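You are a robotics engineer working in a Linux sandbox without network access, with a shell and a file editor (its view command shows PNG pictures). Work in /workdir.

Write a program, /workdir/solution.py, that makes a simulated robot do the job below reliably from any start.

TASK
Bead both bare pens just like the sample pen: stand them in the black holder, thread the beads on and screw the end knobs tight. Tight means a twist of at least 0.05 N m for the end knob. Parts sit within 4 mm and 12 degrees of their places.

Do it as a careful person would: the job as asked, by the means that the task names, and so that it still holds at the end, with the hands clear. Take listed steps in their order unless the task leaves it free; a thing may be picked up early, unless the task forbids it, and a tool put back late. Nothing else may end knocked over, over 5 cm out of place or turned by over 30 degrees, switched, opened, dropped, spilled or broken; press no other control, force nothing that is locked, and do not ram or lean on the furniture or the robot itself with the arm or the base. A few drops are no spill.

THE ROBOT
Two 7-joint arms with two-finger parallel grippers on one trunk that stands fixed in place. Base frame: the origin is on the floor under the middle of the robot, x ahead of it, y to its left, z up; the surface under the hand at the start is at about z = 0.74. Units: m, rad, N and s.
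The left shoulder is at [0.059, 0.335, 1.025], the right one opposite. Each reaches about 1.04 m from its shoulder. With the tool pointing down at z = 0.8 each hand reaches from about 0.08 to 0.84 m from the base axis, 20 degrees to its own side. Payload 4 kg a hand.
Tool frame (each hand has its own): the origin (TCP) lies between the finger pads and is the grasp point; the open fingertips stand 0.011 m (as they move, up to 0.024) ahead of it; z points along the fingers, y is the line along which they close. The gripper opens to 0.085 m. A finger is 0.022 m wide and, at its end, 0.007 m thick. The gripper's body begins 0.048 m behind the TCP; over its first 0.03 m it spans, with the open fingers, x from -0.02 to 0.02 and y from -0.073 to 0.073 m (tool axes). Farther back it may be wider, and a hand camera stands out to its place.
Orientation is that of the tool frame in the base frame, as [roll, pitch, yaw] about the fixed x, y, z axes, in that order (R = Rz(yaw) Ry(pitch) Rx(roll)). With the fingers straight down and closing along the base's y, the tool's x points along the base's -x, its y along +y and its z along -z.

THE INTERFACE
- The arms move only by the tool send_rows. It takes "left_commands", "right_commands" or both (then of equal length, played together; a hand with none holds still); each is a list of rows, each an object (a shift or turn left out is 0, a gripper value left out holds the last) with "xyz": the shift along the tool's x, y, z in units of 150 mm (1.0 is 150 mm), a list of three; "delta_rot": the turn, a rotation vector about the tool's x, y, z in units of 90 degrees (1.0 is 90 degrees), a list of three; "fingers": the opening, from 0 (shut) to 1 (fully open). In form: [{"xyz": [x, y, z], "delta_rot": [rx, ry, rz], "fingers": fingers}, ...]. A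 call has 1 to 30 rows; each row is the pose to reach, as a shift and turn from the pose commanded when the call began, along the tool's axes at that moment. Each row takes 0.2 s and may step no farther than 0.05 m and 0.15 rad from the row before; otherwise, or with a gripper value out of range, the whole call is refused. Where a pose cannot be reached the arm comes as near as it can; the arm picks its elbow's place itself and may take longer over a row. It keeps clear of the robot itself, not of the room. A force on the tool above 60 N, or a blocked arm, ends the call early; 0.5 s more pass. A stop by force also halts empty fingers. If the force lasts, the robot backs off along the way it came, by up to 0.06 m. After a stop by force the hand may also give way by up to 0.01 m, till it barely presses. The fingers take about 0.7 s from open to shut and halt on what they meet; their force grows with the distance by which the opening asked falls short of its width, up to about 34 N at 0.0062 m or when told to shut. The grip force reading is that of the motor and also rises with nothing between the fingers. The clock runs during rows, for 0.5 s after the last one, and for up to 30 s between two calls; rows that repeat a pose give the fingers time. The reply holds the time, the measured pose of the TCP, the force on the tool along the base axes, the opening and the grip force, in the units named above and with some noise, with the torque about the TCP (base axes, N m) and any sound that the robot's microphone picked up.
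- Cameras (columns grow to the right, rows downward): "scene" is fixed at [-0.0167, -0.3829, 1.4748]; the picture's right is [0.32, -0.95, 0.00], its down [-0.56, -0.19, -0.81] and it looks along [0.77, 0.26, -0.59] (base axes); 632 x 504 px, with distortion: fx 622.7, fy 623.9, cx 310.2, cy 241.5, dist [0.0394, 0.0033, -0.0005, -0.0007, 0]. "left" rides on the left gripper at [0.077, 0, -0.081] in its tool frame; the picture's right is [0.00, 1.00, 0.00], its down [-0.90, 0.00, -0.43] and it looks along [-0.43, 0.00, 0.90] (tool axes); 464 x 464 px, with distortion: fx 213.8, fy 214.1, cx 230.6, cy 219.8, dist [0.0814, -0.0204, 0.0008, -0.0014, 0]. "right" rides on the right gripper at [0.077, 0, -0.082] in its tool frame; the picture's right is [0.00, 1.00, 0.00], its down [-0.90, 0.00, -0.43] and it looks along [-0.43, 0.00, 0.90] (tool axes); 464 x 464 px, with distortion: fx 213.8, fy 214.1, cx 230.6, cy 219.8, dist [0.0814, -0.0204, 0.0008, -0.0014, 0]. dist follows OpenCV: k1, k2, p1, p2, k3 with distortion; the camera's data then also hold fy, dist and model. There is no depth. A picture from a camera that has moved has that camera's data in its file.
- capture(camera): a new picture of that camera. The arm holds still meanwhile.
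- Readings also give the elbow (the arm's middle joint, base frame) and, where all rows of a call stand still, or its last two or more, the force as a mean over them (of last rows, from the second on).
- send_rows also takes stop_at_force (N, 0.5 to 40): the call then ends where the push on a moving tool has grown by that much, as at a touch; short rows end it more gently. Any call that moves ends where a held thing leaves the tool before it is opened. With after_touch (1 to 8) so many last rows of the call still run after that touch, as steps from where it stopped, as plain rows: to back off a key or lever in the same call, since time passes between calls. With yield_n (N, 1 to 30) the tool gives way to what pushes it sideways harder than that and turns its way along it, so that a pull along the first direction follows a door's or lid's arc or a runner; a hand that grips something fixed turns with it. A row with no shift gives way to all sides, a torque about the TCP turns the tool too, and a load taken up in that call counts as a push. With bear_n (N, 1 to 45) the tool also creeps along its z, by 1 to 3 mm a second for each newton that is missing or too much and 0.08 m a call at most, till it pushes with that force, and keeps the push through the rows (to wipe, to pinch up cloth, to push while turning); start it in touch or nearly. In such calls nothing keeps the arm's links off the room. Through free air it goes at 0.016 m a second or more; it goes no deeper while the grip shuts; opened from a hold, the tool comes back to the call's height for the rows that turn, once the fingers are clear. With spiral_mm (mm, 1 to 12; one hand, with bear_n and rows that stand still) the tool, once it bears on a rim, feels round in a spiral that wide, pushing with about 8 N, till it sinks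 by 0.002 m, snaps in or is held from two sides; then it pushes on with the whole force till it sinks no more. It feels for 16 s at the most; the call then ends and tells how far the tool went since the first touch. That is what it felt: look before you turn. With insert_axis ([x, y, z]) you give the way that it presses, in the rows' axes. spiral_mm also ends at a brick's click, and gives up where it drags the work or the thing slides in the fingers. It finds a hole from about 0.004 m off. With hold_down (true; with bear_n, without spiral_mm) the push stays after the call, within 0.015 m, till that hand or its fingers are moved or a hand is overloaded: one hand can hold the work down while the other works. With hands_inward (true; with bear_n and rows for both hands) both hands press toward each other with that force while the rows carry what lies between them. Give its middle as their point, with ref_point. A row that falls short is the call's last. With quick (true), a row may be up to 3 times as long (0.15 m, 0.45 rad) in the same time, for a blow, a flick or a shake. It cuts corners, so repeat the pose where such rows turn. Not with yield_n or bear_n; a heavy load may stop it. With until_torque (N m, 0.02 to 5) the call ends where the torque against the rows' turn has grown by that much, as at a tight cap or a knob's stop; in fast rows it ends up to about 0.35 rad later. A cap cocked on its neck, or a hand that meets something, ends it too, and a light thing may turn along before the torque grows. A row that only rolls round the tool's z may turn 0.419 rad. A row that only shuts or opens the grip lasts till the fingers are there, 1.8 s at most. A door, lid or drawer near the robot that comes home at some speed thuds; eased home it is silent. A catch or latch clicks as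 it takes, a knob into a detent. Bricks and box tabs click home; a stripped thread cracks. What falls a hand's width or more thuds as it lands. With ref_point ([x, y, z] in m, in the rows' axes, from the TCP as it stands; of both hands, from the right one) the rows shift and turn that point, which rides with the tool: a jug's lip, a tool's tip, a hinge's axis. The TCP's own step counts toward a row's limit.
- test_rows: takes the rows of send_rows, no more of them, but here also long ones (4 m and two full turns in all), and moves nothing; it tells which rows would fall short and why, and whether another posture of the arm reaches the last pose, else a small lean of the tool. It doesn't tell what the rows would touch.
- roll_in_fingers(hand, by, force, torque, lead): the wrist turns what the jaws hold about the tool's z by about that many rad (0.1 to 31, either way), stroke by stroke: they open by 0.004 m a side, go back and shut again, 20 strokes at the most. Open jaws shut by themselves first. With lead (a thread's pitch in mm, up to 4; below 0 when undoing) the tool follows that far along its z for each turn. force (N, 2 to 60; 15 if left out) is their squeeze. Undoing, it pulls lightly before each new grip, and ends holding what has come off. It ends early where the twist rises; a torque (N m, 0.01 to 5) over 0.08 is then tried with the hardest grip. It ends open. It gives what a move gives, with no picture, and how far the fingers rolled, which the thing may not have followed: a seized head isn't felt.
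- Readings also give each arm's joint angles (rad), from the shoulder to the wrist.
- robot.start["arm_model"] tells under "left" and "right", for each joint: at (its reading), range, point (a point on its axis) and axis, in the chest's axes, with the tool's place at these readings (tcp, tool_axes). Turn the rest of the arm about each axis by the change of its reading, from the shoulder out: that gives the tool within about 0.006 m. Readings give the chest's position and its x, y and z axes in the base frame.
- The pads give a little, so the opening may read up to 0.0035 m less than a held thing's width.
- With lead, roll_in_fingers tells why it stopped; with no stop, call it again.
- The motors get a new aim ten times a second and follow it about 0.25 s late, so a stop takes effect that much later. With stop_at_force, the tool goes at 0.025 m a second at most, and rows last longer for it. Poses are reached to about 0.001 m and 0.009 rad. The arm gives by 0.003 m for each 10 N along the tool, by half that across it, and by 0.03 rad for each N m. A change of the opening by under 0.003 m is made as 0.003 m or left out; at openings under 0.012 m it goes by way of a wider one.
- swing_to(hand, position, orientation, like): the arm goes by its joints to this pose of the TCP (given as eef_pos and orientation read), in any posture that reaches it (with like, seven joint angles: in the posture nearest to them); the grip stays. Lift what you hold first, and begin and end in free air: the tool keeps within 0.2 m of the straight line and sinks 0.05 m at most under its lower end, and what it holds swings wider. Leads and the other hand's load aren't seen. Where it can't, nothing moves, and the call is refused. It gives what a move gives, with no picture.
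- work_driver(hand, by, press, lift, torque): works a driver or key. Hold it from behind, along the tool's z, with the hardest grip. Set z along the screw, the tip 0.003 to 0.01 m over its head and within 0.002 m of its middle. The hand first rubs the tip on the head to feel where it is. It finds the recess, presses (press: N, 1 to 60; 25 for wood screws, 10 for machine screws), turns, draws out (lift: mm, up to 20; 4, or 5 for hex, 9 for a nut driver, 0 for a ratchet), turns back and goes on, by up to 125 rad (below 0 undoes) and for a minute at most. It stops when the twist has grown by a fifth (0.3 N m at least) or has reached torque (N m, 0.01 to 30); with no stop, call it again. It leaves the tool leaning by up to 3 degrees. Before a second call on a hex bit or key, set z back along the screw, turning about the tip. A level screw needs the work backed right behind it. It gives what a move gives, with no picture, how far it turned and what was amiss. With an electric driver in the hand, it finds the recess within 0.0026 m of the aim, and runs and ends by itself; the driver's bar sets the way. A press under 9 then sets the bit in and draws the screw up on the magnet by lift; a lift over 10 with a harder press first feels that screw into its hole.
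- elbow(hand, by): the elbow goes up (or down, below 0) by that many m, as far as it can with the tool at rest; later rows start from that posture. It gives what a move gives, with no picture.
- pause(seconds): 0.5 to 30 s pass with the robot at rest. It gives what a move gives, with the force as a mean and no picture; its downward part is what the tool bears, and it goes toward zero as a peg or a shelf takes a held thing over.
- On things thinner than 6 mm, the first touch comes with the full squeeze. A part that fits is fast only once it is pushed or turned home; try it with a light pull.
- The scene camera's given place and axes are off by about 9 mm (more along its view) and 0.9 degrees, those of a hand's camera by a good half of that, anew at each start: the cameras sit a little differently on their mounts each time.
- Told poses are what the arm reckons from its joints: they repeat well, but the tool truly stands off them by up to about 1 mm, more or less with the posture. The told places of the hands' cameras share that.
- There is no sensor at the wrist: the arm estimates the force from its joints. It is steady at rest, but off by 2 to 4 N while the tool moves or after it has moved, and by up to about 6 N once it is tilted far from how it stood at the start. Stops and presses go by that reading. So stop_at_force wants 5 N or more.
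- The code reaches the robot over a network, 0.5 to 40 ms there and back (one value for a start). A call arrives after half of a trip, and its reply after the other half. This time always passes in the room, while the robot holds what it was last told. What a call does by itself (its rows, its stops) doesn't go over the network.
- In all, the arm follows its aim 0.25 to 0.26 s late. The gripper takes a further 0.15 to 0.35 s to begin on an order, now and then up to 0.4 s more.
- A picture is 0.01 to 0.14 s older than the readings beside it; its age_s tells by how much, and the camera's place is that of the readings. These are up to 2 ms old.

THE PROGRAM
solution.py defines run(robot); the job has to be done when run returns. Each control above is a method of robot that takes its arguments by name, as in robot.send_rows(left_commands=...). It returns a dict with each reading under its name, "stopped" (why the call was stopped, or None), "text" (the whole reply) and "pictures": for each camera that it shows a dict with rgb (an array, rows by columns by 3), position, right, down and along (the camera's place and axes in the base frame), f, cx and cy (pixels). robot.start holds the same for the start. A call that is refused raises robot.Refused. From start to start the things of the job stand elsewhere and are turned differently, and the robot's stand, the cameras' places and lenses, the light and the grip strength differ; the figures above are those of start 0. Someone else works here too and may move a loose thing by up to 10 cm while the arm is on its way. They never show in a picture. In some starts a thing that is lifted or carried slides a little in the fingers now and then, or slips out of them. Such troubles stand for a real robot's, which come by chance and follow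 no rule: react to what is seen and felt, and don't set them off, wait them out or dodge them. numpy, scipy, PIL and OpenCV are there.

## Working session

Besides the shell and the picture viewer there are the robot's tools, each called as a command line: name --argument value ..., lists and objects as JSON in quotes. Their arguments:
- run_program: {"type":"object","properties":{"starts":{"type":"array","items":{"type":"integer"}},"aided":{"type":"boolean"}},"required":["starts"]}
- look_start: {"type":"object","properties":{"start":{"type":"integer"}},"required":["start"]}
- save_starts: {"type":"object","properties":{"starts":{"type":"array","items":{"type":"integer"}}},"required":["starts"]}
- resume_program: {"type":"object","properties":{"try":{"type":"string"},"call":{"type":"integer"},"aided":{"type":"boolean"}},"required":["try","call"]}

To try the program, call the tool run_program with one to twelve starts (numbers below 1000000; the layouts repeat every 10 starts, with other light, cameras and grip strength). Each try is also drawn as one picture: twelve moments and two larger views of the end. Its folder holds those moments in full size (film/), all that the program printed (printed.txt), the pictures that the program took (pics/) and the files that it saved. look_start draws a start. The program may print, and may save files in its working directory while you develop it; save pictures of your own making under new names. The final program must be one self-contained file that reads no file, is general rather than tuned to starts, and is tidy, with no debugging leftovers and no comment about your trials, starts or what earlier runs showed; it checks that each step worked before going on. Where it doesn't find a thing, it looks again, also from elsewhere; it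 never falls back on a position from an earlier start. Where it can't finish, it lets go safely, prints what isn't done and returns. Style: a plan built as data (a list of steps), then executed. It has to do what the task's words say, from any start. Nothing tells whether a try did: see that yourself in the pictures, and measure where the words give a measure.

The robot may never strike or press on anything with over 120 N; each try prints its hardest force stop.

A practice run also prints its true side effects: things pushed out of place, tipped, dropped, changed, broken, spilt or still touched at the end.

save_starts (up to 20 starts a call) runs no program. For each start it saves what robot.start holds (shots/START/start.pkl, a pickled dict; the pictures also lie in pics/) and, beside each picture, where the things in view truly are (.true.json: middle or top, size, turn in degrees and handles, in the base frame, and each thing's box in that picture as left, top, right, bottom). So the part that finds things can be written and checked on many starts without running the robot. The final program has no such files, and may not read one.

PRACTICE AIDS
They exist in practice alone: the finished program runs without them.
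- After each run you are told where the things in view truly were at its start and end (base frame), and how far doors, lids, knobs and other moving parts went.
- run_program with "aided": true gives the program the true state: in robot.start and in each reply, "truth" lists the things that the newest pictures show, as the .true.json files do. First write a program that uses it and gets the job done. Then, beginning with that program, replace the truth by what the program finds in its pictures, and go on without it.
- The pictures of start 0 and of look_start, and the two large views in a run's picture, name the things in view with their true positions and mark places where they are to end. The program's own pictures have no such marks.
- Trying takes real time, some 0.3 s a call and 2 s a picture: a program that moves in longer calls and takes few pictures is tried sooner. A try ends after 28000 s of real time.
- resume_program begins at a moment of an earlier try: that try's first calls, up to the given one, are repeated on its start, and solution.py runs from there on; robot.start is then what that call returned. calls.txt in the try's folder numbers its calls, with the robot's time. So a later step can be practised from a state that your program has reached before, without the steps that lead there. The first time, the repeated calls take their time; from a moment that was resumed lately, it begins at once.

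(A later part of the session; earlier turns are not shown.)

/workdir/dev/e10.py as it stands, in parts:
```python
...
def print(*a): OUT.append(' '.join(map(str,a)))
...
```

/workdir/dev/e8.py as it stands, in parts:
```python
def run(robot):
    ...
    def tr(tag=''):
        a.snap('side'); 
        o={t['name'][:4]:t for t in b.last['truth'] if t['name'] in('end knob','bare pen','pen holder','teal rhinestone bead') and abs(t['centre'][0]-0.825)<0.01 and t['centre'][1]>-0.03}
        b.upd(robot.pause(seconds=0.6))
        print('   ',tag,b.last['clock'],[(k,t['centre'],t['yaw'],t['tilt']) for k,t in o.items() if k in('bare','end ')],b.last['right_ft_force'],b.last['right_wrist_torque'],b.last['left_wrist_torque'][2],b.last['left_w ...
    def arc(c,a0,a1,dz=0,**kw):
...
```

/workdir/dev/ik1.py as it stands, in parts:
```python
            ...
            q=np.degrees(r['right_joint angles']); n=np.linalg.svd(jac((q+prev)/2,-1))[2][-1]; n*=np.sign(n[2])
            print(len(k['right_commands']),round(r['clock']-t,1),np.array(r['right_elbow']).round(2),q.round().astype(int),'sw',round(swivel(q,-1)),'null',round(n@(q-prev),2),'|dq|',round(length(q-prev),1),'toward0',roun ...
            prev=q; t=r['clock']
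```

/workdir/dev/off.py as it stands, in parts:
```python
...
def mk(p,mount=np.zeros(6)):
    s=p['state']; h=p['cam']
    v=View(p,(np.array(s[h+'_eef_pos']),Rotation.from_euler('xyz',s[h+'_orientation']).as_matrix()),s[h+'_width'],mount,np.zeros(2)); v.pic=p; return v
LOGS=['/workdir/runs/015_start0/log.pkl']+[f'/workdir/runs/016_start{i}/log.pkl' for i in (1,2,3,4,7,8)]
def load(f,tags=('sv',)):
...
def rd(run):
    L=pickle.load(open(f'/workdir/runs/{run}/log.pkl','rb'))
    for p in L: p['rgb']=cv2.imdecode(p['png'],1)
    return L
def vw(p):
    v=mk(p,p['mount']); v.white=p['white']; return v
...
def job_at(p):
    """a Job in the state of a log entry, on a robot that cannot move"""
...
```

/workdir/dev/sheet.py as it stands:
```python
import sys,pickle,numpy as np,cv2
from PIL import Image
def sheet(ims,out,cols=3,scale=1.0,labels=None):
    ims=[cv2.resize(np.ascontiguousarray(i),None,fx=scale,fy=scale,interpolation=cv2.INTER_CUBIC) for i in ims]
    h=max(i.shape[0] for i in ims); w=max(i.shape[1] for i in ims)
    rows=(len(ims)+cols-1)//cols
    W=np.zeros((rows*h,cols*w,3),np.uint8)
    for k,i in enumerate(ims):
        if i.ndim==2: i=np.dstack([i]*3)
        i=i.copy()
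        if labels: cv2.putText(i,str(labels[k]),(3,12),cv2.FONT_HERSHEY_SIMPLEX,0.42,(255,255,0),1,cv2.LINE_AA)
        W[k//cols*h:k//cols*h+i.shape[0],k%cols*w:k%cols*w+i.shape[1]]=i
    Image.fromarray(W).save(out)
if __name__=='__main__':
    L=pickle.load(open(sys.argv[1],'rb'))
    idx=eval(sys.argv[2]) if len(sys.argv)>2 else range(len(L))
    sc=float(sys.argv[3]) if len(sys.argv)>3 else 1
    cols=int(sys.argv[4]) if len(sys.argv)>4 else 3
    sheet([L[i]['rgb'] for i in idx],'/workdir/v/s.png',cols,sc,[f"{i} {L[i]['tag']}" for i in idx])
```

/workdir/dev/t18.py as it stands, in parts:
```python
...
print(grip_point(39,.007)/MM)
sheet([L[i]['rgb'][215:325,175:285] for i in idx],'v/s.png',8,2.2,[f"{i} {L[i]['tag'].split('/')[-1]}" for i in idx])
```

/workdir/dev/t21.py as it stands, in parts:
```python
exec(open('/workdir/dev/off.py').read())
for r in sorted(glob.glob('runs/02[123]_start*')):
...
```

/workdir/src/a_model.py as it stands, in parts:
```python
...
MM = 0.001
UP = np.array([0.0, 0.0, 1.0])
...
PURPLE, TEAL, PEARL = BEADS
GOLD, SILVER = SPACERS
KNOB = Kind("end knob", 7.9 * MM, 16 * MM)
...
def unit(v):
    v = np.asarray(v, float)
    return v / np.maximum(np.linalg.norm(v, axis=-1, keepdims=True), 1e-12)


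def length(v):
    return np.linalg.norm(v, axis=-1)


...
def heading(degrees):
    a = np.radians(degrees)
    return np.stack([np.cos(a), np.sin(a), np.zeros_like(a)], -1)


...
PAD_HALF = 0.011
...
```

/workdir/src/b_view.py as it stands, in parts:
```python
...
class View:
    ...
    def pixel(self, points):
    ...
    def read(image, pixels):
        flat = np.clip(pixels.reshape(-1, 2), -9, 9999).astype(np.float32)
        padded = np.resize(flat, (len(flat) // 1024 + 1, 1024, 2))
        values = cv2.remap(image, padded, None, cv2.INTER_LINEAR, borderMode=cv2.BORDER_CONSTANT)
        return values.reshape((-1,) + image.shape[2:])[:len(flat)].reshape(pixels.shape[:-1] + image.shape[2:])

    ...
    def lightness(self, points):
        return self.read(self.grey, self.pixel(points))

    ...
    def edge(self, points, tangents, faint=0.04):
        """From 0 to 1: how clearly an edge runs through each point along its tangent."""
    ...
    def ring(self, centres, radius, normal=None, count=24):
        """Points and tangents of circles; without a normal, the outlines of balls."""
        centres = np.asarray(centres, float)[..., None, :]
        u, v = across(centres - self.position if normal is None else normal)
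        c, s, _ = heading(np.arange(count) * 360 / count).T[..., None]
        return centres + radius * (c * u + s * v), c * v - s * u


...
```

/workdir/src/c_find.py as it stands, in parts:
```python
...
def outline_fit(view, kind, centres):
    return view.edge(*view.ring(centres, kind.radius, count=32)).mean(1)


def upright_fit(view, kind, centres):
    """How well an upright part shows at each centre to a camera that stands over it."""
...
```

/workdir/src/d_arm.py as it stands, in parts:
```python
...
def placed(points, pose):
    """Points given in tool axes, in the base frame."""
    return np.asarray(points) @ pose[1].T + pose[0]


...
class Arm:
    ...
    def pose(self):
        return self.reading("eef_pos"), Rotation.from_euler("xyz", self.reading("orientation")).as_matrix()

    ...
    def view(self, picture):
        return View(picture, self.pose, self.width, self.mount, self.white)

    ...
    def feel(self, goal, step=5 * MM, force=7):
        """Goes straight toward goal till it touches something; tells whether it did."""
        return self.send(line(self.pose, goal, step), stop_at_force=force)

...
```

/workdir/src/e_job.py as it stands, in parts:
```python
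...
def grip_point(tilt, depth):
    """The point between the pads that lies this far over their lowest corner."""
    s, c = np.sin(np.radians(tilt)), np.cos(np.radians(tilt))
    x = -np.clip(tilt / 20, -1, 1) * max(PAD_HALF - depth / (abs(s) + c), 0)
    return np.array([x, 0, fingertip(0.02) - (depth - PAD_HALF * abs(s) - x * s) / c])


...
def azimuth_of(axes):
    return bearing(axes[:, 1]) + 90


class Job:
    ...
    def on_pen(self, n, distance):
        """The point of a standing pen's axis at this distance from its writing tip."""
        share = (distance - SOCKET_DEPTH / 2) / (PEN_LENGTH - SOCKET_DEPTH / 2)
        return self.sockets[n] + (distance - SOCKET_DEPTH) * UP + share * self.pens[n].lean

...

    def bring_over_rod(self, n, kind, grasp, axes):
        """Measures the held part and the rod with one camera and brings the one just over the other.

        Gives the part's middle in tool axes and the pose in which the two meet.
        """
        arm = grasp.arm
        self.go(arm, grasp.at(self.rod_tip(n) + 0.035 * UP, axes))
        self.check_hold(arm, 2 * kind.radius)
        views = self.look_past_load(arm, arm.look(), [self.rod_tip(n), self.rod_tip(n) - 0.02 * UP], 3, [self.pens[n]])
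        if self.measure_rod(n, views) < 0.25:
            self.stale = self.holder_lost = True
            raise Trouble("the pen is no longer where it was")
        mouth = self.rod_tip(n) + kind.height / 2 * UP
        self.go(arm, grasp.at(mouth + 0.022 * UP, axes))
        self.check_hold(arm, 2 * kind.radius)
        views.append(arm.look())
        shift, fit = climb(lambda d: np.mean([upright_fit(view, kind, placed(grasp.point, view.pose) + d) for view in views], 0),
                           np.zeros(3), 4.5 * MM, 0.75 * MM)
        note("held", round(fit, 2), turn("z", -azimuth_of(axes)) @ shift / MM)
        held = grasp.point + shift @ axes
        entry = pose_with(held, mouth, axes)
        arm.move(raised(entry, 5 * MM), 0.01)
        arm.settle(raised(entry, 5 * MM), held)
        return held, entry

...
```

```bash
cd /workdir; echo "=== 9"; grep -v " stock \| STEP thread\| grasp \| hole " runs/024_start9/notes.txt | cut -c1-130 | awk '/ncc/{printf " %s", $4; next} /stroke/{printf "\n%s %s %s", $1, $4,$5; next} {printf "\n%s", $0}'
```

```text
=== 9

   0.0 #0 STEP find the board and the parts
  58.1 #20 STEP read the sample pen
  76.5 #22 STEP see that the holder stands firm
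 122.2 #28 STEP stand pen 1 in the holder
 130.6 #29 pen hover right 1.57 [1.54 3.3  0.  ] 0.682
 144.8 #31 socket 0.342 [ 1. -4.  0.]
 147.2 #32 pen held 1.91 [-0.3   0.91 -0.09] 0.414
 153.0 #32 pen in False 0.0328 [0.1 0.5 0.8]
 165.4 #35 rod 0 0.072 0.41 [ 1.33 -0.83  0.  ]
 165.4 #35 STEP stand pen 2 in the holder
 174.1 #36 pen hover left 1.51 [0.53 7.85 0.  ] 0.0658
 188.2 #38 socket 0.429 [-0.22 -0.22  0.  ]
 191.0 #39 pen held 2.1 [0.48 0.12 1.26] 1.37
 196.7 #39 pen in False 0.0344 [ 2.7 -6.1  1.2]
 209.7 #42 rod 1 0.072 0.6 [-0.11 -0.06  0.  ]
 212.4 #43 hover purple bead 0.682 [ 0.17 -0.5   0.  ]
 231.5 #47 rod 0 0.072 0.59 [ 1.11 -0.56  0.  ]
 233.3 #48 held 1.38 [0. 0. 0.]
 238.8 #48 entry False [-0.09  0.27 -0.02] [ 0.5 -2.7  0.6]
 241.7 #48 seat False [ 0.18  0.69 -3.63] [-0.2 -1.6  2.6]
 251.2 #51 sits purple bead 0.147 [0.56 0.81] 0.0992
 255.1 #52 hover silver spacer 0.796 [0.67 0.5  0.  ]
 269.6 #56 rod 0 0.056 0.58 [-0.56 -0.61  0.  ]
 271.4 #57 held 0.7 [-0.44  1.04  0.  ]
 276.9 #57 entry False [-0.57  0.   -4.23] [ 0.2 -2.2  1.5]
 279.2 #57 seat False [-0.72  0.52  0.44] [ 2.6 -1.  -0.6]
 287.1 #60 sits silver spacer 0.271 [ 0.   -0.03] 0.0297
 289.2 #61 hover pearl bead 0.745 [-0.17  0.    0.  ]
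 303.8 #65 rod 0 0.048 0.56 [-1.5  -1.72  0.  ]
 305.6 #66 held 0.98 [-0.2   0.37  0.  ]
 311.2 #66 entry False [-0.02 -0.06 -0.45] [ 1.8 -3.8  1.8]
 313.3 #66 seat False [-0.18 -0.05 -4.21] [ 1.1 -2.8  1.4]
 322.0 #69 sits pearl bead 0.183 [ 0.   -0.07] 0.0194
 329.3 #70 hover gold spacer 0.8 [ 0.17 -0.25  0.  ]
 342.0 #74 rod 0 0.032 0.43 [-1.28 -2.22  0.  ]
 343.8 #75 held 1.3 [-0.29 -0.74  0.  ]
 349.4 #75 entry False [-0.05  0.15 -3.93] [-0.4 -0.2  0.2]
 350.9 #75 seat False [-0.22 -0.19 -0.23] [-0.8  0.  -0.2]
 359.6 #78 sits gold spacer 0.393 [ 0.2 -0.8] 0.0659
 362.0 #79 hover teal bead 0.632 [0. 0. 0.]
 376.8 #83 rod 0 0.024 0.29 [-1.33 -2.17  0.  ]
 378.5 #84 held 1.32 [-0.08 -0.48  0.  ]
 384.2 #84 entry False [-0.54 -0.32  0.52] [-1.5  0.2  1.2]
 385.3 #84 seat False [ 0.46  0.74 -3.91] [ 0.5 -1.6 -0.2]
 392.8 #87 sits teal bead 0.237 [-0.9  0. ] 0.124
 403.9 #88 hover purple bead 0.474 [-1.   -1.92  0.  ]
 422.1 #92 rod 1 0.072 0.57 [-0.39 -0.11  0.  ]
 423.9 #93 held 1.29 [-0.67  0.41  0.  ]
 429.4 #93 entry False [-0.65  0.22 -0.2 ] [ 0.3 -1.5  0.7]
 432.3 #93 seat False [-0.38  0.16 -4.74] [ 0.4 -1.3  1.9]
 443.0 #96 sits purple bead 0.272 [0.54 0.79] 0.0947
 447.5 #97 hover silver spacer 0.812 [-0.08  0.17  0.  ]
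 463.5 #101 rod 1 0.056 0.55 [ 0.17 -0.33  0.  ]
 465.3 #102 held 1.2 [0.36 0.09 0.  ]
 471.1 #102 entry False [-0.36  0.61 -3.93] [ 0.8 -1.7  0.3]
 473.4 #102 seat False [-0.28  0.1  -0.78] [ 0.6 -2.3  2.6]
 483.2 #105 sits silver spacer 0.231 [ 0.   -0.03] 0.0429
 486.4 #106 hover pearl bead 0.443 [0.42 0.75 0.  ]
 504.4 #110 rod 1 0.048 0.59 [-1.06 -1.33  0.  ]
 506.2 #111 held 0.9 [-0.9   0.06  0.  ]
 511.8 #111 entry False [-0.37 -0.03 -0.11] [ 1.9 -2.6  0.4]
 513.9 #111 seat False [ 0.26  0.47 -4.53] [ 2.1 -1.8  0. ]
 523.9 #114 sits pearl bead 0.152 [ 0.02 -0.08] 0.0204
 525.9 #115 hover gold spacer 0.802 [ 0.67 -0.25  0.  ]
 543.4 #119 rod 1 0.032 0.57 [0.17 0.67 0.  ]
 545.2 #120 held 1.26 [0.56 0.03 0.  ]
 550.5 #120 entry False [ 0.15  0.01 -3.61] [ 0.3 -2.1  1.1]
 552.2 #120 seat False [-0.65 -0.13  0.29] [ 0.2 -2.   1.5]
 560.0 #123 sits gold spacer 0.423 [ 0.2  -0.78] 0.0835
 561.8 #124 hover teal bead 0.506 [ 1.42 -0.33  0.  ]
 578.5 #128 rod 1 0.024 0.42 [-0.17  0.39  0.  ]
 580.9 #129 held 1.25 [-0.5   0.19  0.  ]
 586.4 #129 entry False [ 0.07  0.67 -0.8 ] [ 2.1 -2.   1. ]
 587.5 #129 seat False [ 0.07  0.2  -4.04] [ 2.6 -2.3  1. ]
 595.1 #132 sits teal bead 0.294 [-0.9 -0. ] 0.132
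 595.1 #132 STEP put the end knob on pen 1
 627.1 #137 examined end knob [0. 0. 1.]
 642.2 #138 hover end knob 0.651 [-0.83 -0.75  0.  ]
 661.2 #142 rod 0 0.008 0.48 [-1.72 -1.78  0.  ]
 663.0 #143 held 0.62 [1.39 0.29 0.  ]
 673.1 #143 knob 4.2 True [-2.02 -3.76  7.38] [ 1.9 -2.7  1.3]
 681.0 #147 rod 0 0.008 0.47 [-1.61 -1.89  0.  ]
 682.8 #148 held 0.61 [1.39 0.29 0.  ]
 692.9 #148 knob 0 False [ 1.02 -0.27  4.81] [ 2.6 -1.2  4.4]
 701.0 #151 sits end knob 0.083 [-0.01 -0.03] 0.0339
 701.0 #151 STEP screw the end knob of pen 1 tight
 701.0 #151 screw right 50 (np.int64(5), np.int64(-85))
 709.5 #152 barrel 0.667 [-1.15  0.96 -0.  ]
 718.0 #153 knob on pen 0.967 [0.08 1.42 2.  ]
726.5 90 0.0157
734.2 173 0.0151 -0.117 0.267
742.2 256 0.0157 0.184 0.719
750.3 346 0.0157 0.418 0.855
758.0 429 0.0159 0.0588 0.696
766.2 519 0.0157 0.759 0.838
774.4 602 0.0159 0.335 0.81
782.5 692 0.0159 0.657 0.803
790.4 775 0.0157 0.124 0.719
798.2 865 0.0157 0.629 0.906
805.7 948 0.0151 0.793 0.94
813.8 1038 0.0151 0.603 0.838
821.8 1121 0.0157 0.929 0.954
830.1 1211 0.0157 0.913 0.92
838.0 1294 0.0159 0.272 0.781
846.2 1384 0.0159 0.418 0.886
853.9 1467 0.0157 0.525 0.899
861.9 1557 0.0159 0.744 0.952
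869.5 1640 0.0159 0.573 0.832
877.5 1730 0.0159 0.733 0.841
885.1 1813 0.0159 -0.16 0.234
893.4 1903 0.0159 0.579 0.579
901.2 1986 0.0159 0.118 0.724
909.2 2076 0.0159 0.504 0.87
917.0 2159 0.0159 0.786 0.936
924.7 2242 0.0157 0.231 0.3
932.9 2332 0.0157 -0.0526 -0.0279
 946.4 #180 STEP put the end knob on pen 2
 959.4 #182 examined end knob [0. 0. 1.]
 968.7 #183 hover end knob 0.364 [ 0.58 -0.33  0.  ]
 988.4 #187 rod 1 0.008 0.52 [ 1.33 -0.22  0.  ]
 990.6 #188 held 0.66 [-0.81 -0.84  0.  ]
1001.0 #188 knob 4.2 True [ 3.9  -3.66  8.11] [ 0.5 -2.   2.3]
1013.3 #192 rod 1 0.008 0.39 [ 2.17 -1.22  0.  ]
1015.6 #193 held 0.66 [-0.84 -0.49  0.  ]
1025.6 #193 knob 0 False [-0.18  0.27  5.2 ] [-0.9 -1.3  4.8]
1035.8 #196 sits end knob 0.0792 [-0.04 -0.06] 0.026
1035.8 #196 STEP screw the end knob of pen 2 tight
1035.8 #196 screw left -40 (np.int64(55), np.int64(5))
1045.8 #197 barrel 0.526 [-0.16 -0.19  0.  ]
1054.3 #198 knob on pen 1.11 [-1.67  0.75  2.  ]
1061.0 50 0.0159
1066.5 93 0.0157 0.812 0.898
1072.7 136 0.0157 0.834 0.913
1078.5 186 0.0151 0.79 0.937
1084.2 229 0.0157 0.759 0.872
1090.7 279 0.0157 0.514 0.636
1096.4 322 0.0157 0.3 0.721
1102.5 372 0.0157 0.77 0.884
1108.4 415 0.0157 0.862 0.935
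1114.3 465 0.0157 0.218 0.746
1120.1 508 0.0157 -0.195 0.439
1126.1 558 0.0159 0.388 0.826
1131.8 601 0.0157 0.631 0.811
1137.8 651 0.0159 0.894 0.896
1143.4 694 0.0159 0.6 0.829
1149.0 737 0.0157 0.607 0.767
1155.0 787 0.0159 0.956 0.932
1160.6 830 0.0159 0.674 0.879
1166.5 880 0.0159 0.714 0.9
1171.8 923 0.0159 0.763 0.901
1177.8 973 0.0157 0.821 0.914
1183.7 1016 0.0159 0.906 0.897
1189.8 1066 0.0157 0.932 0.922
1195.3 1109 0.0157 0.607 0.765
1201.7 1159 0.0159 0.434 0.646
1207.5 1202 0.0157 -0.0894 0.727
1213.6 1252 0.0157 -0.0245 0.724
1219.7 1295 0.0157 0.822 0.829
1225.5 1338 0.0159 0.697 0.953
1231.5 1388 0.0157 0.734 0.96
1237.0 1431 0.0159 0.492 0.752
1243.1 1481 0.0157 0.0718 0.422
1249.5 1524 0.0157 0.0488 0.648
1256.5 1574 0.0159 0.283 0.472
1262.1 1617 0.0157 0.88 0.929
1269.1 1667 0.0157 0.126 0.758
1274.8 1710 0.0151 -0.0951 0.73
1281.2 1760 0.0157 0.587 0.772
1287.7 1803 0.0157 0.739 0.898
1293.8 1853 0.0157 -0.246 0.494
1299.5 1896 0.0157 0.867 0.907
1305.8 1939 0.0159 0.33 0.761
1311.9 1989 0.0157 0.181 0.151
1318.4 2032 0.0159 0.798 0.899
1324.7 2082 0.0157 0.952 0.924
1330.2 2125 0.0159 0.521 0.871
1336.2 2175 0.0159 0.351 0.801
1342.0 2218 0.0157 0.314 0.599
1348.7 2268 0.0157 0.151 0.374
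1354.5 2311 0.0157 -0.0308 0.0285
1369.6 #248 STEP look both pens over
1377.2 #251 TROUBLE the beads on the pen cannot be told apart carry_out/call/inspect/read_order
1393.5 #254 TROUBLE the beads on the pen cannot be told apart carry_out/call/inspect/read_order
```

```bash
cd /workdir; echo "=== 0"; grep -v " stock \| STEP thread\| grasp \| hole \| hover \| rod \| seat " runs/024_start0/notes.txt | cut -c1-130; echo === 6;  grep -v " stock " runs/024_start6/notes.txt | cut -c1-130
```

```text
=== 0
   0.0 #0 STEP find the board and the parts
  59.5 #20 STEP read the sample pen
  76.9 #22 STEP see that the holder stands firm
  82.2 #25 STEP stand pen 1 in the holder
 106.9 #28 socket 0.415 [0.22 0.56 0.  ]
 109.3 #29 pen held 2.02 [-0.82 -1.33  2.37] 0.707
 115.2 #29 pen in False 0.0312 [ 2.7 -1.3  1. ]
 127.5 #32 STEP stand pen 2 in the holder
 152.7 #35 socket 0.445 [-3.  0.  0.]
 154.3 #36 pen held 2.3 [ 0.09 -1.12  0.  ] 0.892
 160.0 #36 pen in False 0.0328 [ 6.  -2.5  5.8]
 195.9 #45 held 1.32 [-0.5   0.25  0.  ]
 201.7 #45 entry False [-0.58  0.25 -1.14] [-0.8  1.7 -0.5]
 215.3 #48 sits purple bead 0.216 [0.56 0.8 ] 0.0768
 233.2 #54 held 0.57 [-1.01  0.92  0.  ]
 238.8 #54 entry False [-0.25  0.31 -4.03] [-1.3 -0.7 -0.6]
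 251.7 #57 sits silver spacer 0.262 [-0.   -0.03] 0.0297
 278.0 #63 held 0.92 [-0.62  0.93  0.  ]
 283.7 #63 entry False [-0.26  0.1  -0.12] [ 0.2 -2.5  0.8]
 294.9 #66 sits pearl bead 0.237 [ 0.01 -0.07] 0.0207
 318.1 #72 held 1.5 [0.27 0.39 0.  ]
 323.7 #72 entry False [-0.31 -0.37 -4.51] [-1.2 -0.7 -0.1]
 333.6 #75 sits gold spacer 0.432 [ 0.2  -0.77] 0.0647
 355.6 #81 held 1.12 [-0.74  1.39  0.  ]
 361.1 #81 entry False [ 0.39  0.61 -0.31] [ 1.  -2.   0.8]
 370.9 #84 sits teal bead 0.206 [-0.88  0.01] 0.151
 394.7 #90 held 1.2 [0.28 0.45 0.  ]
 400.1 #90 entry False [-0.02 -0.34  0.55] [-1.1 -1.1  0.5]
 413.0 #93 sits purple bead 0.195 [0.56 0.81] 0.0937
 438.4 #99 held 0.62 [0.25 1.42 0.  ]
 444.0 #99 entry False [-0.28 -0.29 -4.71] [ 0.6 -1.1  4. ]
 454.4 #102 sits silver spacer 0.261 [-0.03 -0.03] 0.0545
 470.6 #108 held 0.89 [0.26 0.97 0.  ]
 476.0 #108 entry False [ 0.01  0.32 -0.3 ] [ 0.6 -1.9  2.1]
 485.9 #111 sits pearl bead 0.162 [-0.01 -0.07] 0.0222
 504.7 #117 held 1.39 [-0.19  1.17  0.  ]
 510.4 #117 entry False [-0.05  0.46 -3.89] [0.6 0.  3.2]
 520.0 #120 sits gold spacer 0.379 [ 0.2  -0.81] 0.0808
 546.9 #126 held 1.34 [0.52 0.55 0.  ]
 550.7 #126 entry False [ 0.51 -0.2  -0.26] [-1.2 -0.3 -0.1]
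 560.6 #129 sits teal bead 0.197 [-0.89  0.  ] 0.11
 560.6 #129 STEP put the end knob on pen 1
 590.0 #134 examined end knob [0. 0. 1.]
 612.8 #140 held 0.64 [1.35 0.59 0.  ]
 622.9 #140 knob 4.2 False [-1.86 -3.11  7.35] [-1.4 -0.7  4.3]
 633.0 #145 held 0.63 [0.51 4.45 0.  ]
 643.6 #145 knob 0 True [ 0.62 -0.08  7.15] [ 0.3 -0.6  0.3]
 644.7 #145 HEARD ['heard: thud']
 651.8 #148 sits end knob 0.0154 [-0.17 -0.06] 0.0284
 651.8 #148 STEP screw the end knob of pen 1 tight
 651.8 #148 screw right 50 (np.int64(0), np.int64(-55))
 661.9 #149 barrel 0.574 [-0.57  0.48 -0.  ]
 670.4 #150 knob on pen 1.34 [ 3.42 -2.    2.  ]
 688.6 #150 TROUBLE the knob is not between the fingers carry_out/call/screw_tight/turn_knob
 690.2 #150 screw right 50 (np.int64(0), np.int64(-55))
 695.0 #151 barrel 0.615 [ 0.57 -0.48  0.  ]
 703.8 #152 knob on pen 1.28 [ 3.75 -1.58  2.  ]
 722.7 #152 TROUBLE the knob is not between the fingers carry_out/call/screw_tight/turn_knob
=== 6
   0.0 #0 STEP find the board and the parts
  57.4 #20 STEP read the sample pen
  74.8 #22 STEP see that the holder stands firm
 181.1 #52 STEP stand pen 1 in the holder
 185.6 #53 pen hover left 1.57 [1.44 5.14 0.  ] 0.162
 202.6 #55 socket 0.299 [-1.11 -0.67  0.  ]
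 204.3 #56 pen held 2.14 [ 2.   -0.42  2.07] 1.72
 210.1 #56 pen in False 0.0331 [ 2.1 -1.8  2.4]
 221.5 #59 rod 0 0.072 0.57 [-2.94 -0.67  0.  ]
 221.5 #59 STEP stand pen 2 in the holder
 230.3 #60 pen hover right 1.56 [1.23 5.66 0.  ] 0.487
 250.0 #62 socket 0.39 [-4.22 -2.    0.  ]
 254.1 #63 pen held 2.04 [-1.21 -1.38  1.05] 1.64
 260.1 #63 pen in False 0.0315 [4.1 3.1 0.7]
 265.4 #63 TROUBLE the holder is out of reach carry_out/call/pen_stands/look_at_pen
 273.8 #63 TROUBLE the holder is out of reach carry_out/call/pen_stands/look_at_pen
```

```bash
cd /workdir; cat > dev/t22.py <<'E'
exec(open('/workdir/dev/off.py').read())
for r in ('024_start0','024_start9'):
    s,C=pickle.load(open(f'runs/{r}/calls.pkl','rb'))
    for i,(c,k,rep) in enumerate(C):
        rows=k.get('left_commands') or k.get('right_commands')
        if k.get('stop_at_force')==6 and len(rows)==12:
            h='left' if 'left_commands' in k else 'right'; prev=C[i-1][2]
            print(r,i,rep['stopped'],'dz',(rep[h+'_eef_pos'][2]-prev[h+'_eef_pos'][2])/MM,'t',rep['clock']-prev['clock'],prev[h+'_ft_force'],rep[h+'_ft_force']); print('   ',rep['text'][:260].replace('\n',' | '))
ims=[];lab=[]
for r,idx in (('024_start0',[134,136,138,139,141,142,143,144]),('024_start9',[137,139,141,142,182,184,186,187])):
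    L=rd(r)
    for i in idx:
        ims.append(L[i]['rgb'][225:315,185:275]); lab.append(f"{i} {L[i]['tag'].split('/')[-1]}")
        if 'held' in L[i]: print(i,L[i]['held'])
sheet(ims,'v/s.png',8,2.6,lab)
E
python3 dev/t22.py
```

```text
024_start0 487 stopped in row 12 (left hand): the force on the tool changed by as much as was asked; the commanded pose now lies on the row's line, as far along as the tool got dz -5.300000000000082 t 3.1000000000000227 [-2.0, -0.5, -1.2] [0.3, -0.6, 0.3]
    clock: 643.6 | left_eef_pos: [0.8241, -0.0606, 0.9297] | left_orientation: [-3.138, -0.688, -0.693] | left_ft_force: [0.3, -0.6, 0.3] | left_wrist_torque: [0.22, 0.01, 0.34] | left_width: 0.0151 | left_grasp_force: 34.0 | left_joint angles: [0.433, 1.031, 0.077, 0.768, -0.3
024_start9 522 None dz -7.800000000000029 t 2.8999999999999773 [2.2, -2.4, -0.8] [2.6, -1.2, 4.4]
    clock: 692.9 | left_eef_pos: [0.7512, 0.0537, 0.9274] | left_orientation: [-3.133, -0.684, -0.703] | left_ft_force: [2.6, -1.2, 4.4] | left_wrist_torque: [0.25, 0.51, -0.1] | left_width: 0.0157 | left_grasp_force: 42.4 | left_joint angles: [-0.054, 0.864, -0.641, 1.326, 0.4
136 ('end knob', array([-5.076, -0.39 , 19.054]), 0)
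138 ('end knob', array([-5.353,  0.097, 19.216]), 0)
139 ('end knob', array([-5.165,  0.078, 19.733]), 0)
141 ('end knob', array([-5.088, -0.244, 18.637]), 1)
142 ('end knob', array([-5.058,  0.494, 19.181]), 1)
143 ('end knob', array([-4.862, -0.426, 18.947]), 1)
144 ('end knob', array([-4.976,  0.019, 19.5  ]), 0)
139 ('end knob', array([-6.036,  0.28 , 18.241]), 0)
141 ('end knob', array([-5.863,  0.278, 18.252]), 0)
142 ('end knob', array([-5.701, -0.482, 18.033]), 0)
184 ('end knob', array([-6.614, -0.657, 18.199]), 1)
186 ('end knob', array([-6.401, -0.851, 18.244]), 1)
187 ('end knob', array([-6.892,  0.025, 18.371]), 1)
```

View /workdir/v/s.png

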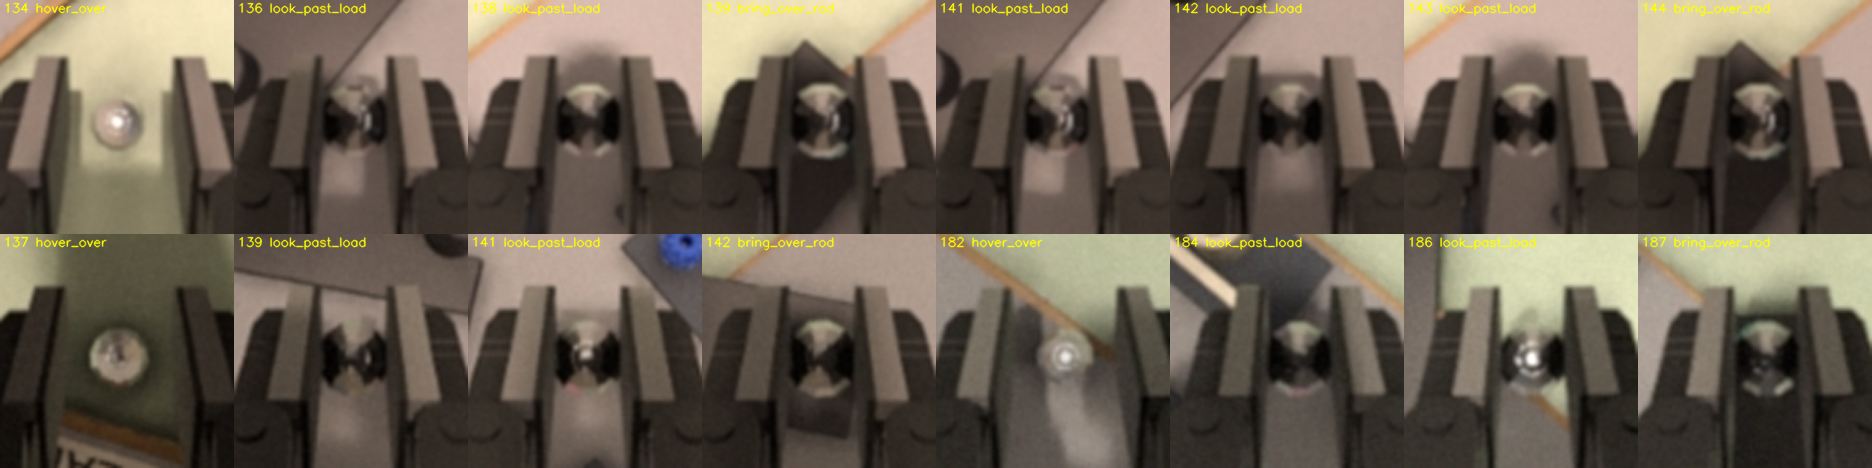

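```bash
cd /workdir; cat > dev/t23.py <<'E'
exec(open('/workdir/dev/off.py').read())
G=grip_point(39,.007); order=[PURPLE,SILVER,PEARL,GOLD,TEAL,KNOB]
def midline(view,width):
    ticks=np.arange(-3,3.01,.1)*MM; ys=width/2+np.arange(0,9,.25)*MM; zs=np.linspace(0,18,7)*MM
    def prof(side):
        pts=np.stack(np.broadcast_arrays(PAD_HALF,ticks[:,None,None]+side*ys[:,None],zs),-1)
        l=view.lightness(pts@view.pose[1].T+view.pose[0]).mean(2); return l-l.mean(1,keepdims=True)
    a,b=prof(1),prof(-1); f=(unit(a)*unit(b)).sum(1)
    return ticks[np.argmax(f)],f.max()
def spokes(view,c):
    out=[]
    for r in (2.5,4,5.5):
        p,t=view.ring(c+np.sqrt(7.8**2-r*r)*MM*UP,r*MM,UP,48); out.append(view.edge(p,np.cross(t,UP)).mean(1)-view.edge(p,t).mean(1)*0)
    return np.mean(out,0)
for run in ('024_start0','024_start9'):
  L=rd(run); grp=[]
  for i,p in enumerate(L):
    if 'bring_over_rod/look' in p['tag'] or p['tag'].endswith('bring_over_rod') and grp:
        grp.append(vw(p))
        if p['tag'].endswith('bring_over_rod'):
            kind=KNOB if 'knob' in p['tag'] else order[len(p['stacks'][int(len(p['stacks'][0])==5)])]; f=heading(azimuth_of(grp[0].pose[1])); y=grp[0].pose[1][:,1]
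            m=np.array([midline(v,p['state'][p['cam']+'_width']) for v in grp]); dy=np.median(m[:,0])
            tr=np.mean([v.pic['held'][1] for v in grp],0)-G/MM if 'held' in p else np.zeros(3)
            d=np.arange(-5,5.01,.1)[:,None]*MM*f+dy*y; s=''
            fs=[lambda v,c:upright_fit(v,kind,c),lambda v,c:outline_fit(v,kind,c)]+([spokes,lambda v,c:spokes(v,c)+outline_fit(v,kind,c),lambda v,c:sum(v.edge(*v.ring(c,r*MM,count=32)).mean(1) for r in (6.5,7,7.5,8))] if kind is KNOB else [])
            for fn in fs:
                q=np.mean([fn(v,placed(G,v.pose)+d) for v in grp],0); s+=f" | {d[np.argmax(q)]@f/MM:5.1f} {q.max():.2f}/{np.median(q):.2f}"
            print(i,kind.name[:6],p['cam'][0],np.round(m[:,0]/MM,1),f"{m[:,1].min():.2f} true fwd {tr@grp[0].pose[1].T@f:5.1f} up {tr@grp[0].pose[1][2]:4.1f}",s); grp=[]
E
python3 dev/t23.py
```

```text
44 purple l [-0.4 -0.4 -0.4 -0.3] 0.96 true fwd  -1.0 up  0.1  |  -0.4 1.30/0.40 |  -0.8 0.41/0.27
53 silver l [-0.5 -0.6 -0.4 -0.4] 0.98 true fwd  -0.6 up  0.5  |   0.1 0.56/0.41 |   0.4 0.27/0.12
62 pearl  r [-1.4 -1.2 -1.3 -1.2] 0.89 true fwd  -0.6 up  0.2  |  -0.8 0.89/0.38 |  -0.7 0.34/0.15
71 gold s l [-0.6 -0.4 -0.5 -0.6] 0.98 true fwd  -0.5 up -0.4  |   0.2 1.49/0.47 |   0.2 0.64/0.24
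80 teal b r [-1.2 -1.3 -1.3 -1.4] 0.87 true fwd  -0.2 up  1.0  |  -0.7 1.12/0.43 |  -0.2 0.44/0.28
89 purple l [-0.3 -0.6 -0.6 -0.5] 0.96 true fwd  -0.0 up -0.0  |   0.3 1.20/0.34 |   0.3 0.42/0.21
98 silver r [-1.4 -1.4 -1.6 -1.1] 0.95 true fwd   0.3 up  0.1  |   0.2 0.62/0.40 |  -0.0 0.28/0.14
107 pearl  r [-1.6 -1.2 -1.2 -1.2] 0.95 true fwd   0.2 up -0.2  |   0.2 0.88/0.35 |   0.5 0.40/0.19
116 gold s r [-1.3 -1.7 -1.2 -1.3] 0.93 true fwd   0.0 up -0.2  |  -0.3 1.38/0.54 |  -0.2 0.61/0.25
125 teal b l [-0.6 -0.2 -0.5 -0.6] 0.98 true fwd   0.2 up -0.0  |   0.5 1.34/0.36 |   0.4 0.50/0.24
139 end kn l [-0.3 -0.8 -0.2 -0.6] 0.97 true fwd   0.9 up  0.2  |   1.3 0.64/0.50 |   1.9 0.37/0.16 |   0.7 0.20/0.11 |   1.9 0.57/0.26 |   2.2 1.25/0.67
144 end kn l [-0.3 -0.4 -0.5 -0.2] 0.98 true fwd   1.0 up  0.5  |   2.0 0.63/0.49 |   1.9 0.37/0.16 |   2.0 0.20/0.12 |   2.0 0.57/0.27 |   2.1 1.24/0.67
47 purple l [ 0.   0.  -0.2  0. ] 0.99 true fwd  -0.2 up  0.0  |  -0.0 1.38/0.35 |   0.1 0.48/0.22
56 silver l [-0.2 -0.1 -0.2  0. ] 0.98 true fwd  -0.5 up -0.2  |  -0.0 0.68/0.28 |  -0.5 0.24/0.11
65 pearl  l [-0.3 -0.3  0.   0. ] 0.99 true fwd  -0.8 up -0.2  |  -0.3 0.96/0.28 |   0.2 0.30/0.13
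74 gold s r [0.6 0.5 0.8 0.9] 0.97 true fwd  -0.5 up -0.5  |  -0.4 1.30/0.41 |  -0.4 0.55/0.20
83 teal b r [0.9 0.4 0.6 1.1] 0.97 true fwd  -0.0 up -0.0  |  -0.2 1.30/0.38 |  -0.0 0.47/0.21
92 purple l [-0.4 -0.1 -0.4 -0.5] 0.99 true fwd  -1.0 up  0.6  |  -0.7 1.29/0.36 |  -1.0 0.43/0.22
101 silver l [-0.3  0.   0.1 -0.3] 0.99 true fwd   0.1 up -0.2  |   0.4 1.19/0.42 |   0.3 0.52/0.14
110 pearl  l [-0.1  0.   0.  -0.3] 0.99 true fwd  -1.2 up  0.2  |  -0.9 0.90/0.34 |  -0.6 0.34/0.14
119 gold s l [-0.2 -0.2  0.  -0.1] 1.00 true fwd   0.2 up -0.3  |   0.6 1.26/0.40 |   0.6 0.60/0.18
128 teal b l [-0.3  0.3 -0.2 -0.6] 0.99 true fwd  -0.9 up  0.8  |  -0.5 1.24/0.38 |  -0.5 0.42/0.23
142 end kn l [-0.1  0.1 -0.1 -0.1] 0.99 true fwd  -0.1 up  0.7  |   1.4 0.61/0.42 |   0.1 0.33/0.14 |  -0.0 0.20/0.12 |   0.1 0.53/0.27 |   1.1 1.04/0.62
147 end kn l [-0.1 -0.2  0.2  0. ] 0.99 true fwd  -0.2 up  0.2  |   1.4 0.59/0.42 |   0.3 0.32/0.15 |  -0.0 0.20/0.12 |   0.1 0.52/0.26 |   1.3 1.03/0.61
187 end kn r [0.6 0.7 0.8 0.6] 0.94 true fwd  -0.8 up  0.1  |  -0.8 0.66/0.53 |   0.3 0.35/0.17 |  -0.4 0.17/0.11 |  -0.8 0.52/0.26 |   0.2 1.33/0.68
192 end kn r [0.3 1.  0.6 0.7] 0.94 true fwd  -1.1 up -0.3  |  -1.1 0.66/0.47 |  -0.7 0.30/0.16 |  -0.1 0.15/0.10 |   0.1 0.44/0.25 |   0.1 1.08/0.61
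```

```bash
cd /workdir; cat > dev/t24.py <<'E'
exec(open('/workdir/dev/off.py').read())
L=rd('024_start9'); ims=[]
def ncc(a,b,centre):
    x,y=np.round(b.pixel(centre)).astype(int); r=int(5.5*MM/length(centre-b.position)*b.focal[0]); m=5
    pa,pb=[v.grey-cv2.GaussianBlur(v.grey,(0,0),3) for v in (a,b)]
    return cv2.matchTemplate(pb[y-r-m:y+r+m+1,x-r-m:x+r+m+1],pa[y-r:y+r+1,x-r:x+r+1],cv2.TM_CCOEFF_NORMED).max(),r
for n,(a,b) in enumerate(((153,180),(198,248))):
    V=[vw(L[i]) for i in range(a,b)]; j=job_at(L[a]); cs=[j.on_pen(n,s) for s in (.086,.134)]
    for c in cs: print(n,ncc(V[0],V[1],c)[1],' '.join(f"{ncc(u,v,c)[0]:.2f}" for u,v in zip(V,V[1:])))
    x,y=V[0].pixel(j.on_pen(n,.118)).astype(int)
    for k in (0,1,19,20,-4,-3,-2,-1): ims.append(L[range(a,b)[k]]['rgb'][max(y-130,0):y+110,x-45:x+45])
sheet(ims,'v/s.png',8,2.2)
E
python3 dev/t24.py
```

```text
0 11 0.85 0.92 0.93 0.90 0.92 0.93 0.96 0.93 0.95 0.96 0.91 0.97 0.92 0.93 0.92 0.94 0.97 0.93 0.87 0.89 0.88 0.89 0.93 0.95 0.45 0.46
0 15 0.88 0.87 0.89 0.91 0.91 0.89 0.95 0.93 0.91 0.95 0.88 0.94 0.93 0.89 0.90 0.88 0.96 0.90 0.88 0.89 0.92 0.94 0.90 0.91 0.51 0.36
1 11 0.88 0.95 0.96 0.95 0.93 0.93 0.95 0.92 0.92 0.95 0.95 0.90 0.95 0.92 0.92 0.93 0.92 0.95 0.97 0.97 0.91 0.95 0.96 0.96 0.89 0.94 0.95 0.95 0.97 0.94 0.97 0.94 0.95 0.90 0.92 0.93 0.97 0.97 0.93 0.94 0.96 0.98 0.97 0.96 0.97 0.98 0.97 0.41 0.35
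1 16 0.92 0.93 0.93 0.93 0.88 0.89 0.94 0.92 0.91 0.89 0.89 0.89 0.96 0.87 0.92 0.89 0.90 0.95 0.96 0.95 0.92 0.95 0.94 0.93 0.87 0.92 0.89 0.90 0.95 0.89 0.92 0.91 0.95 0.93 0.87 0.86 0.94 0.94 0.88 0.89 0.91 0.93 0.91 0.88 0.83 0.90 0.90 0.34 0.32
```

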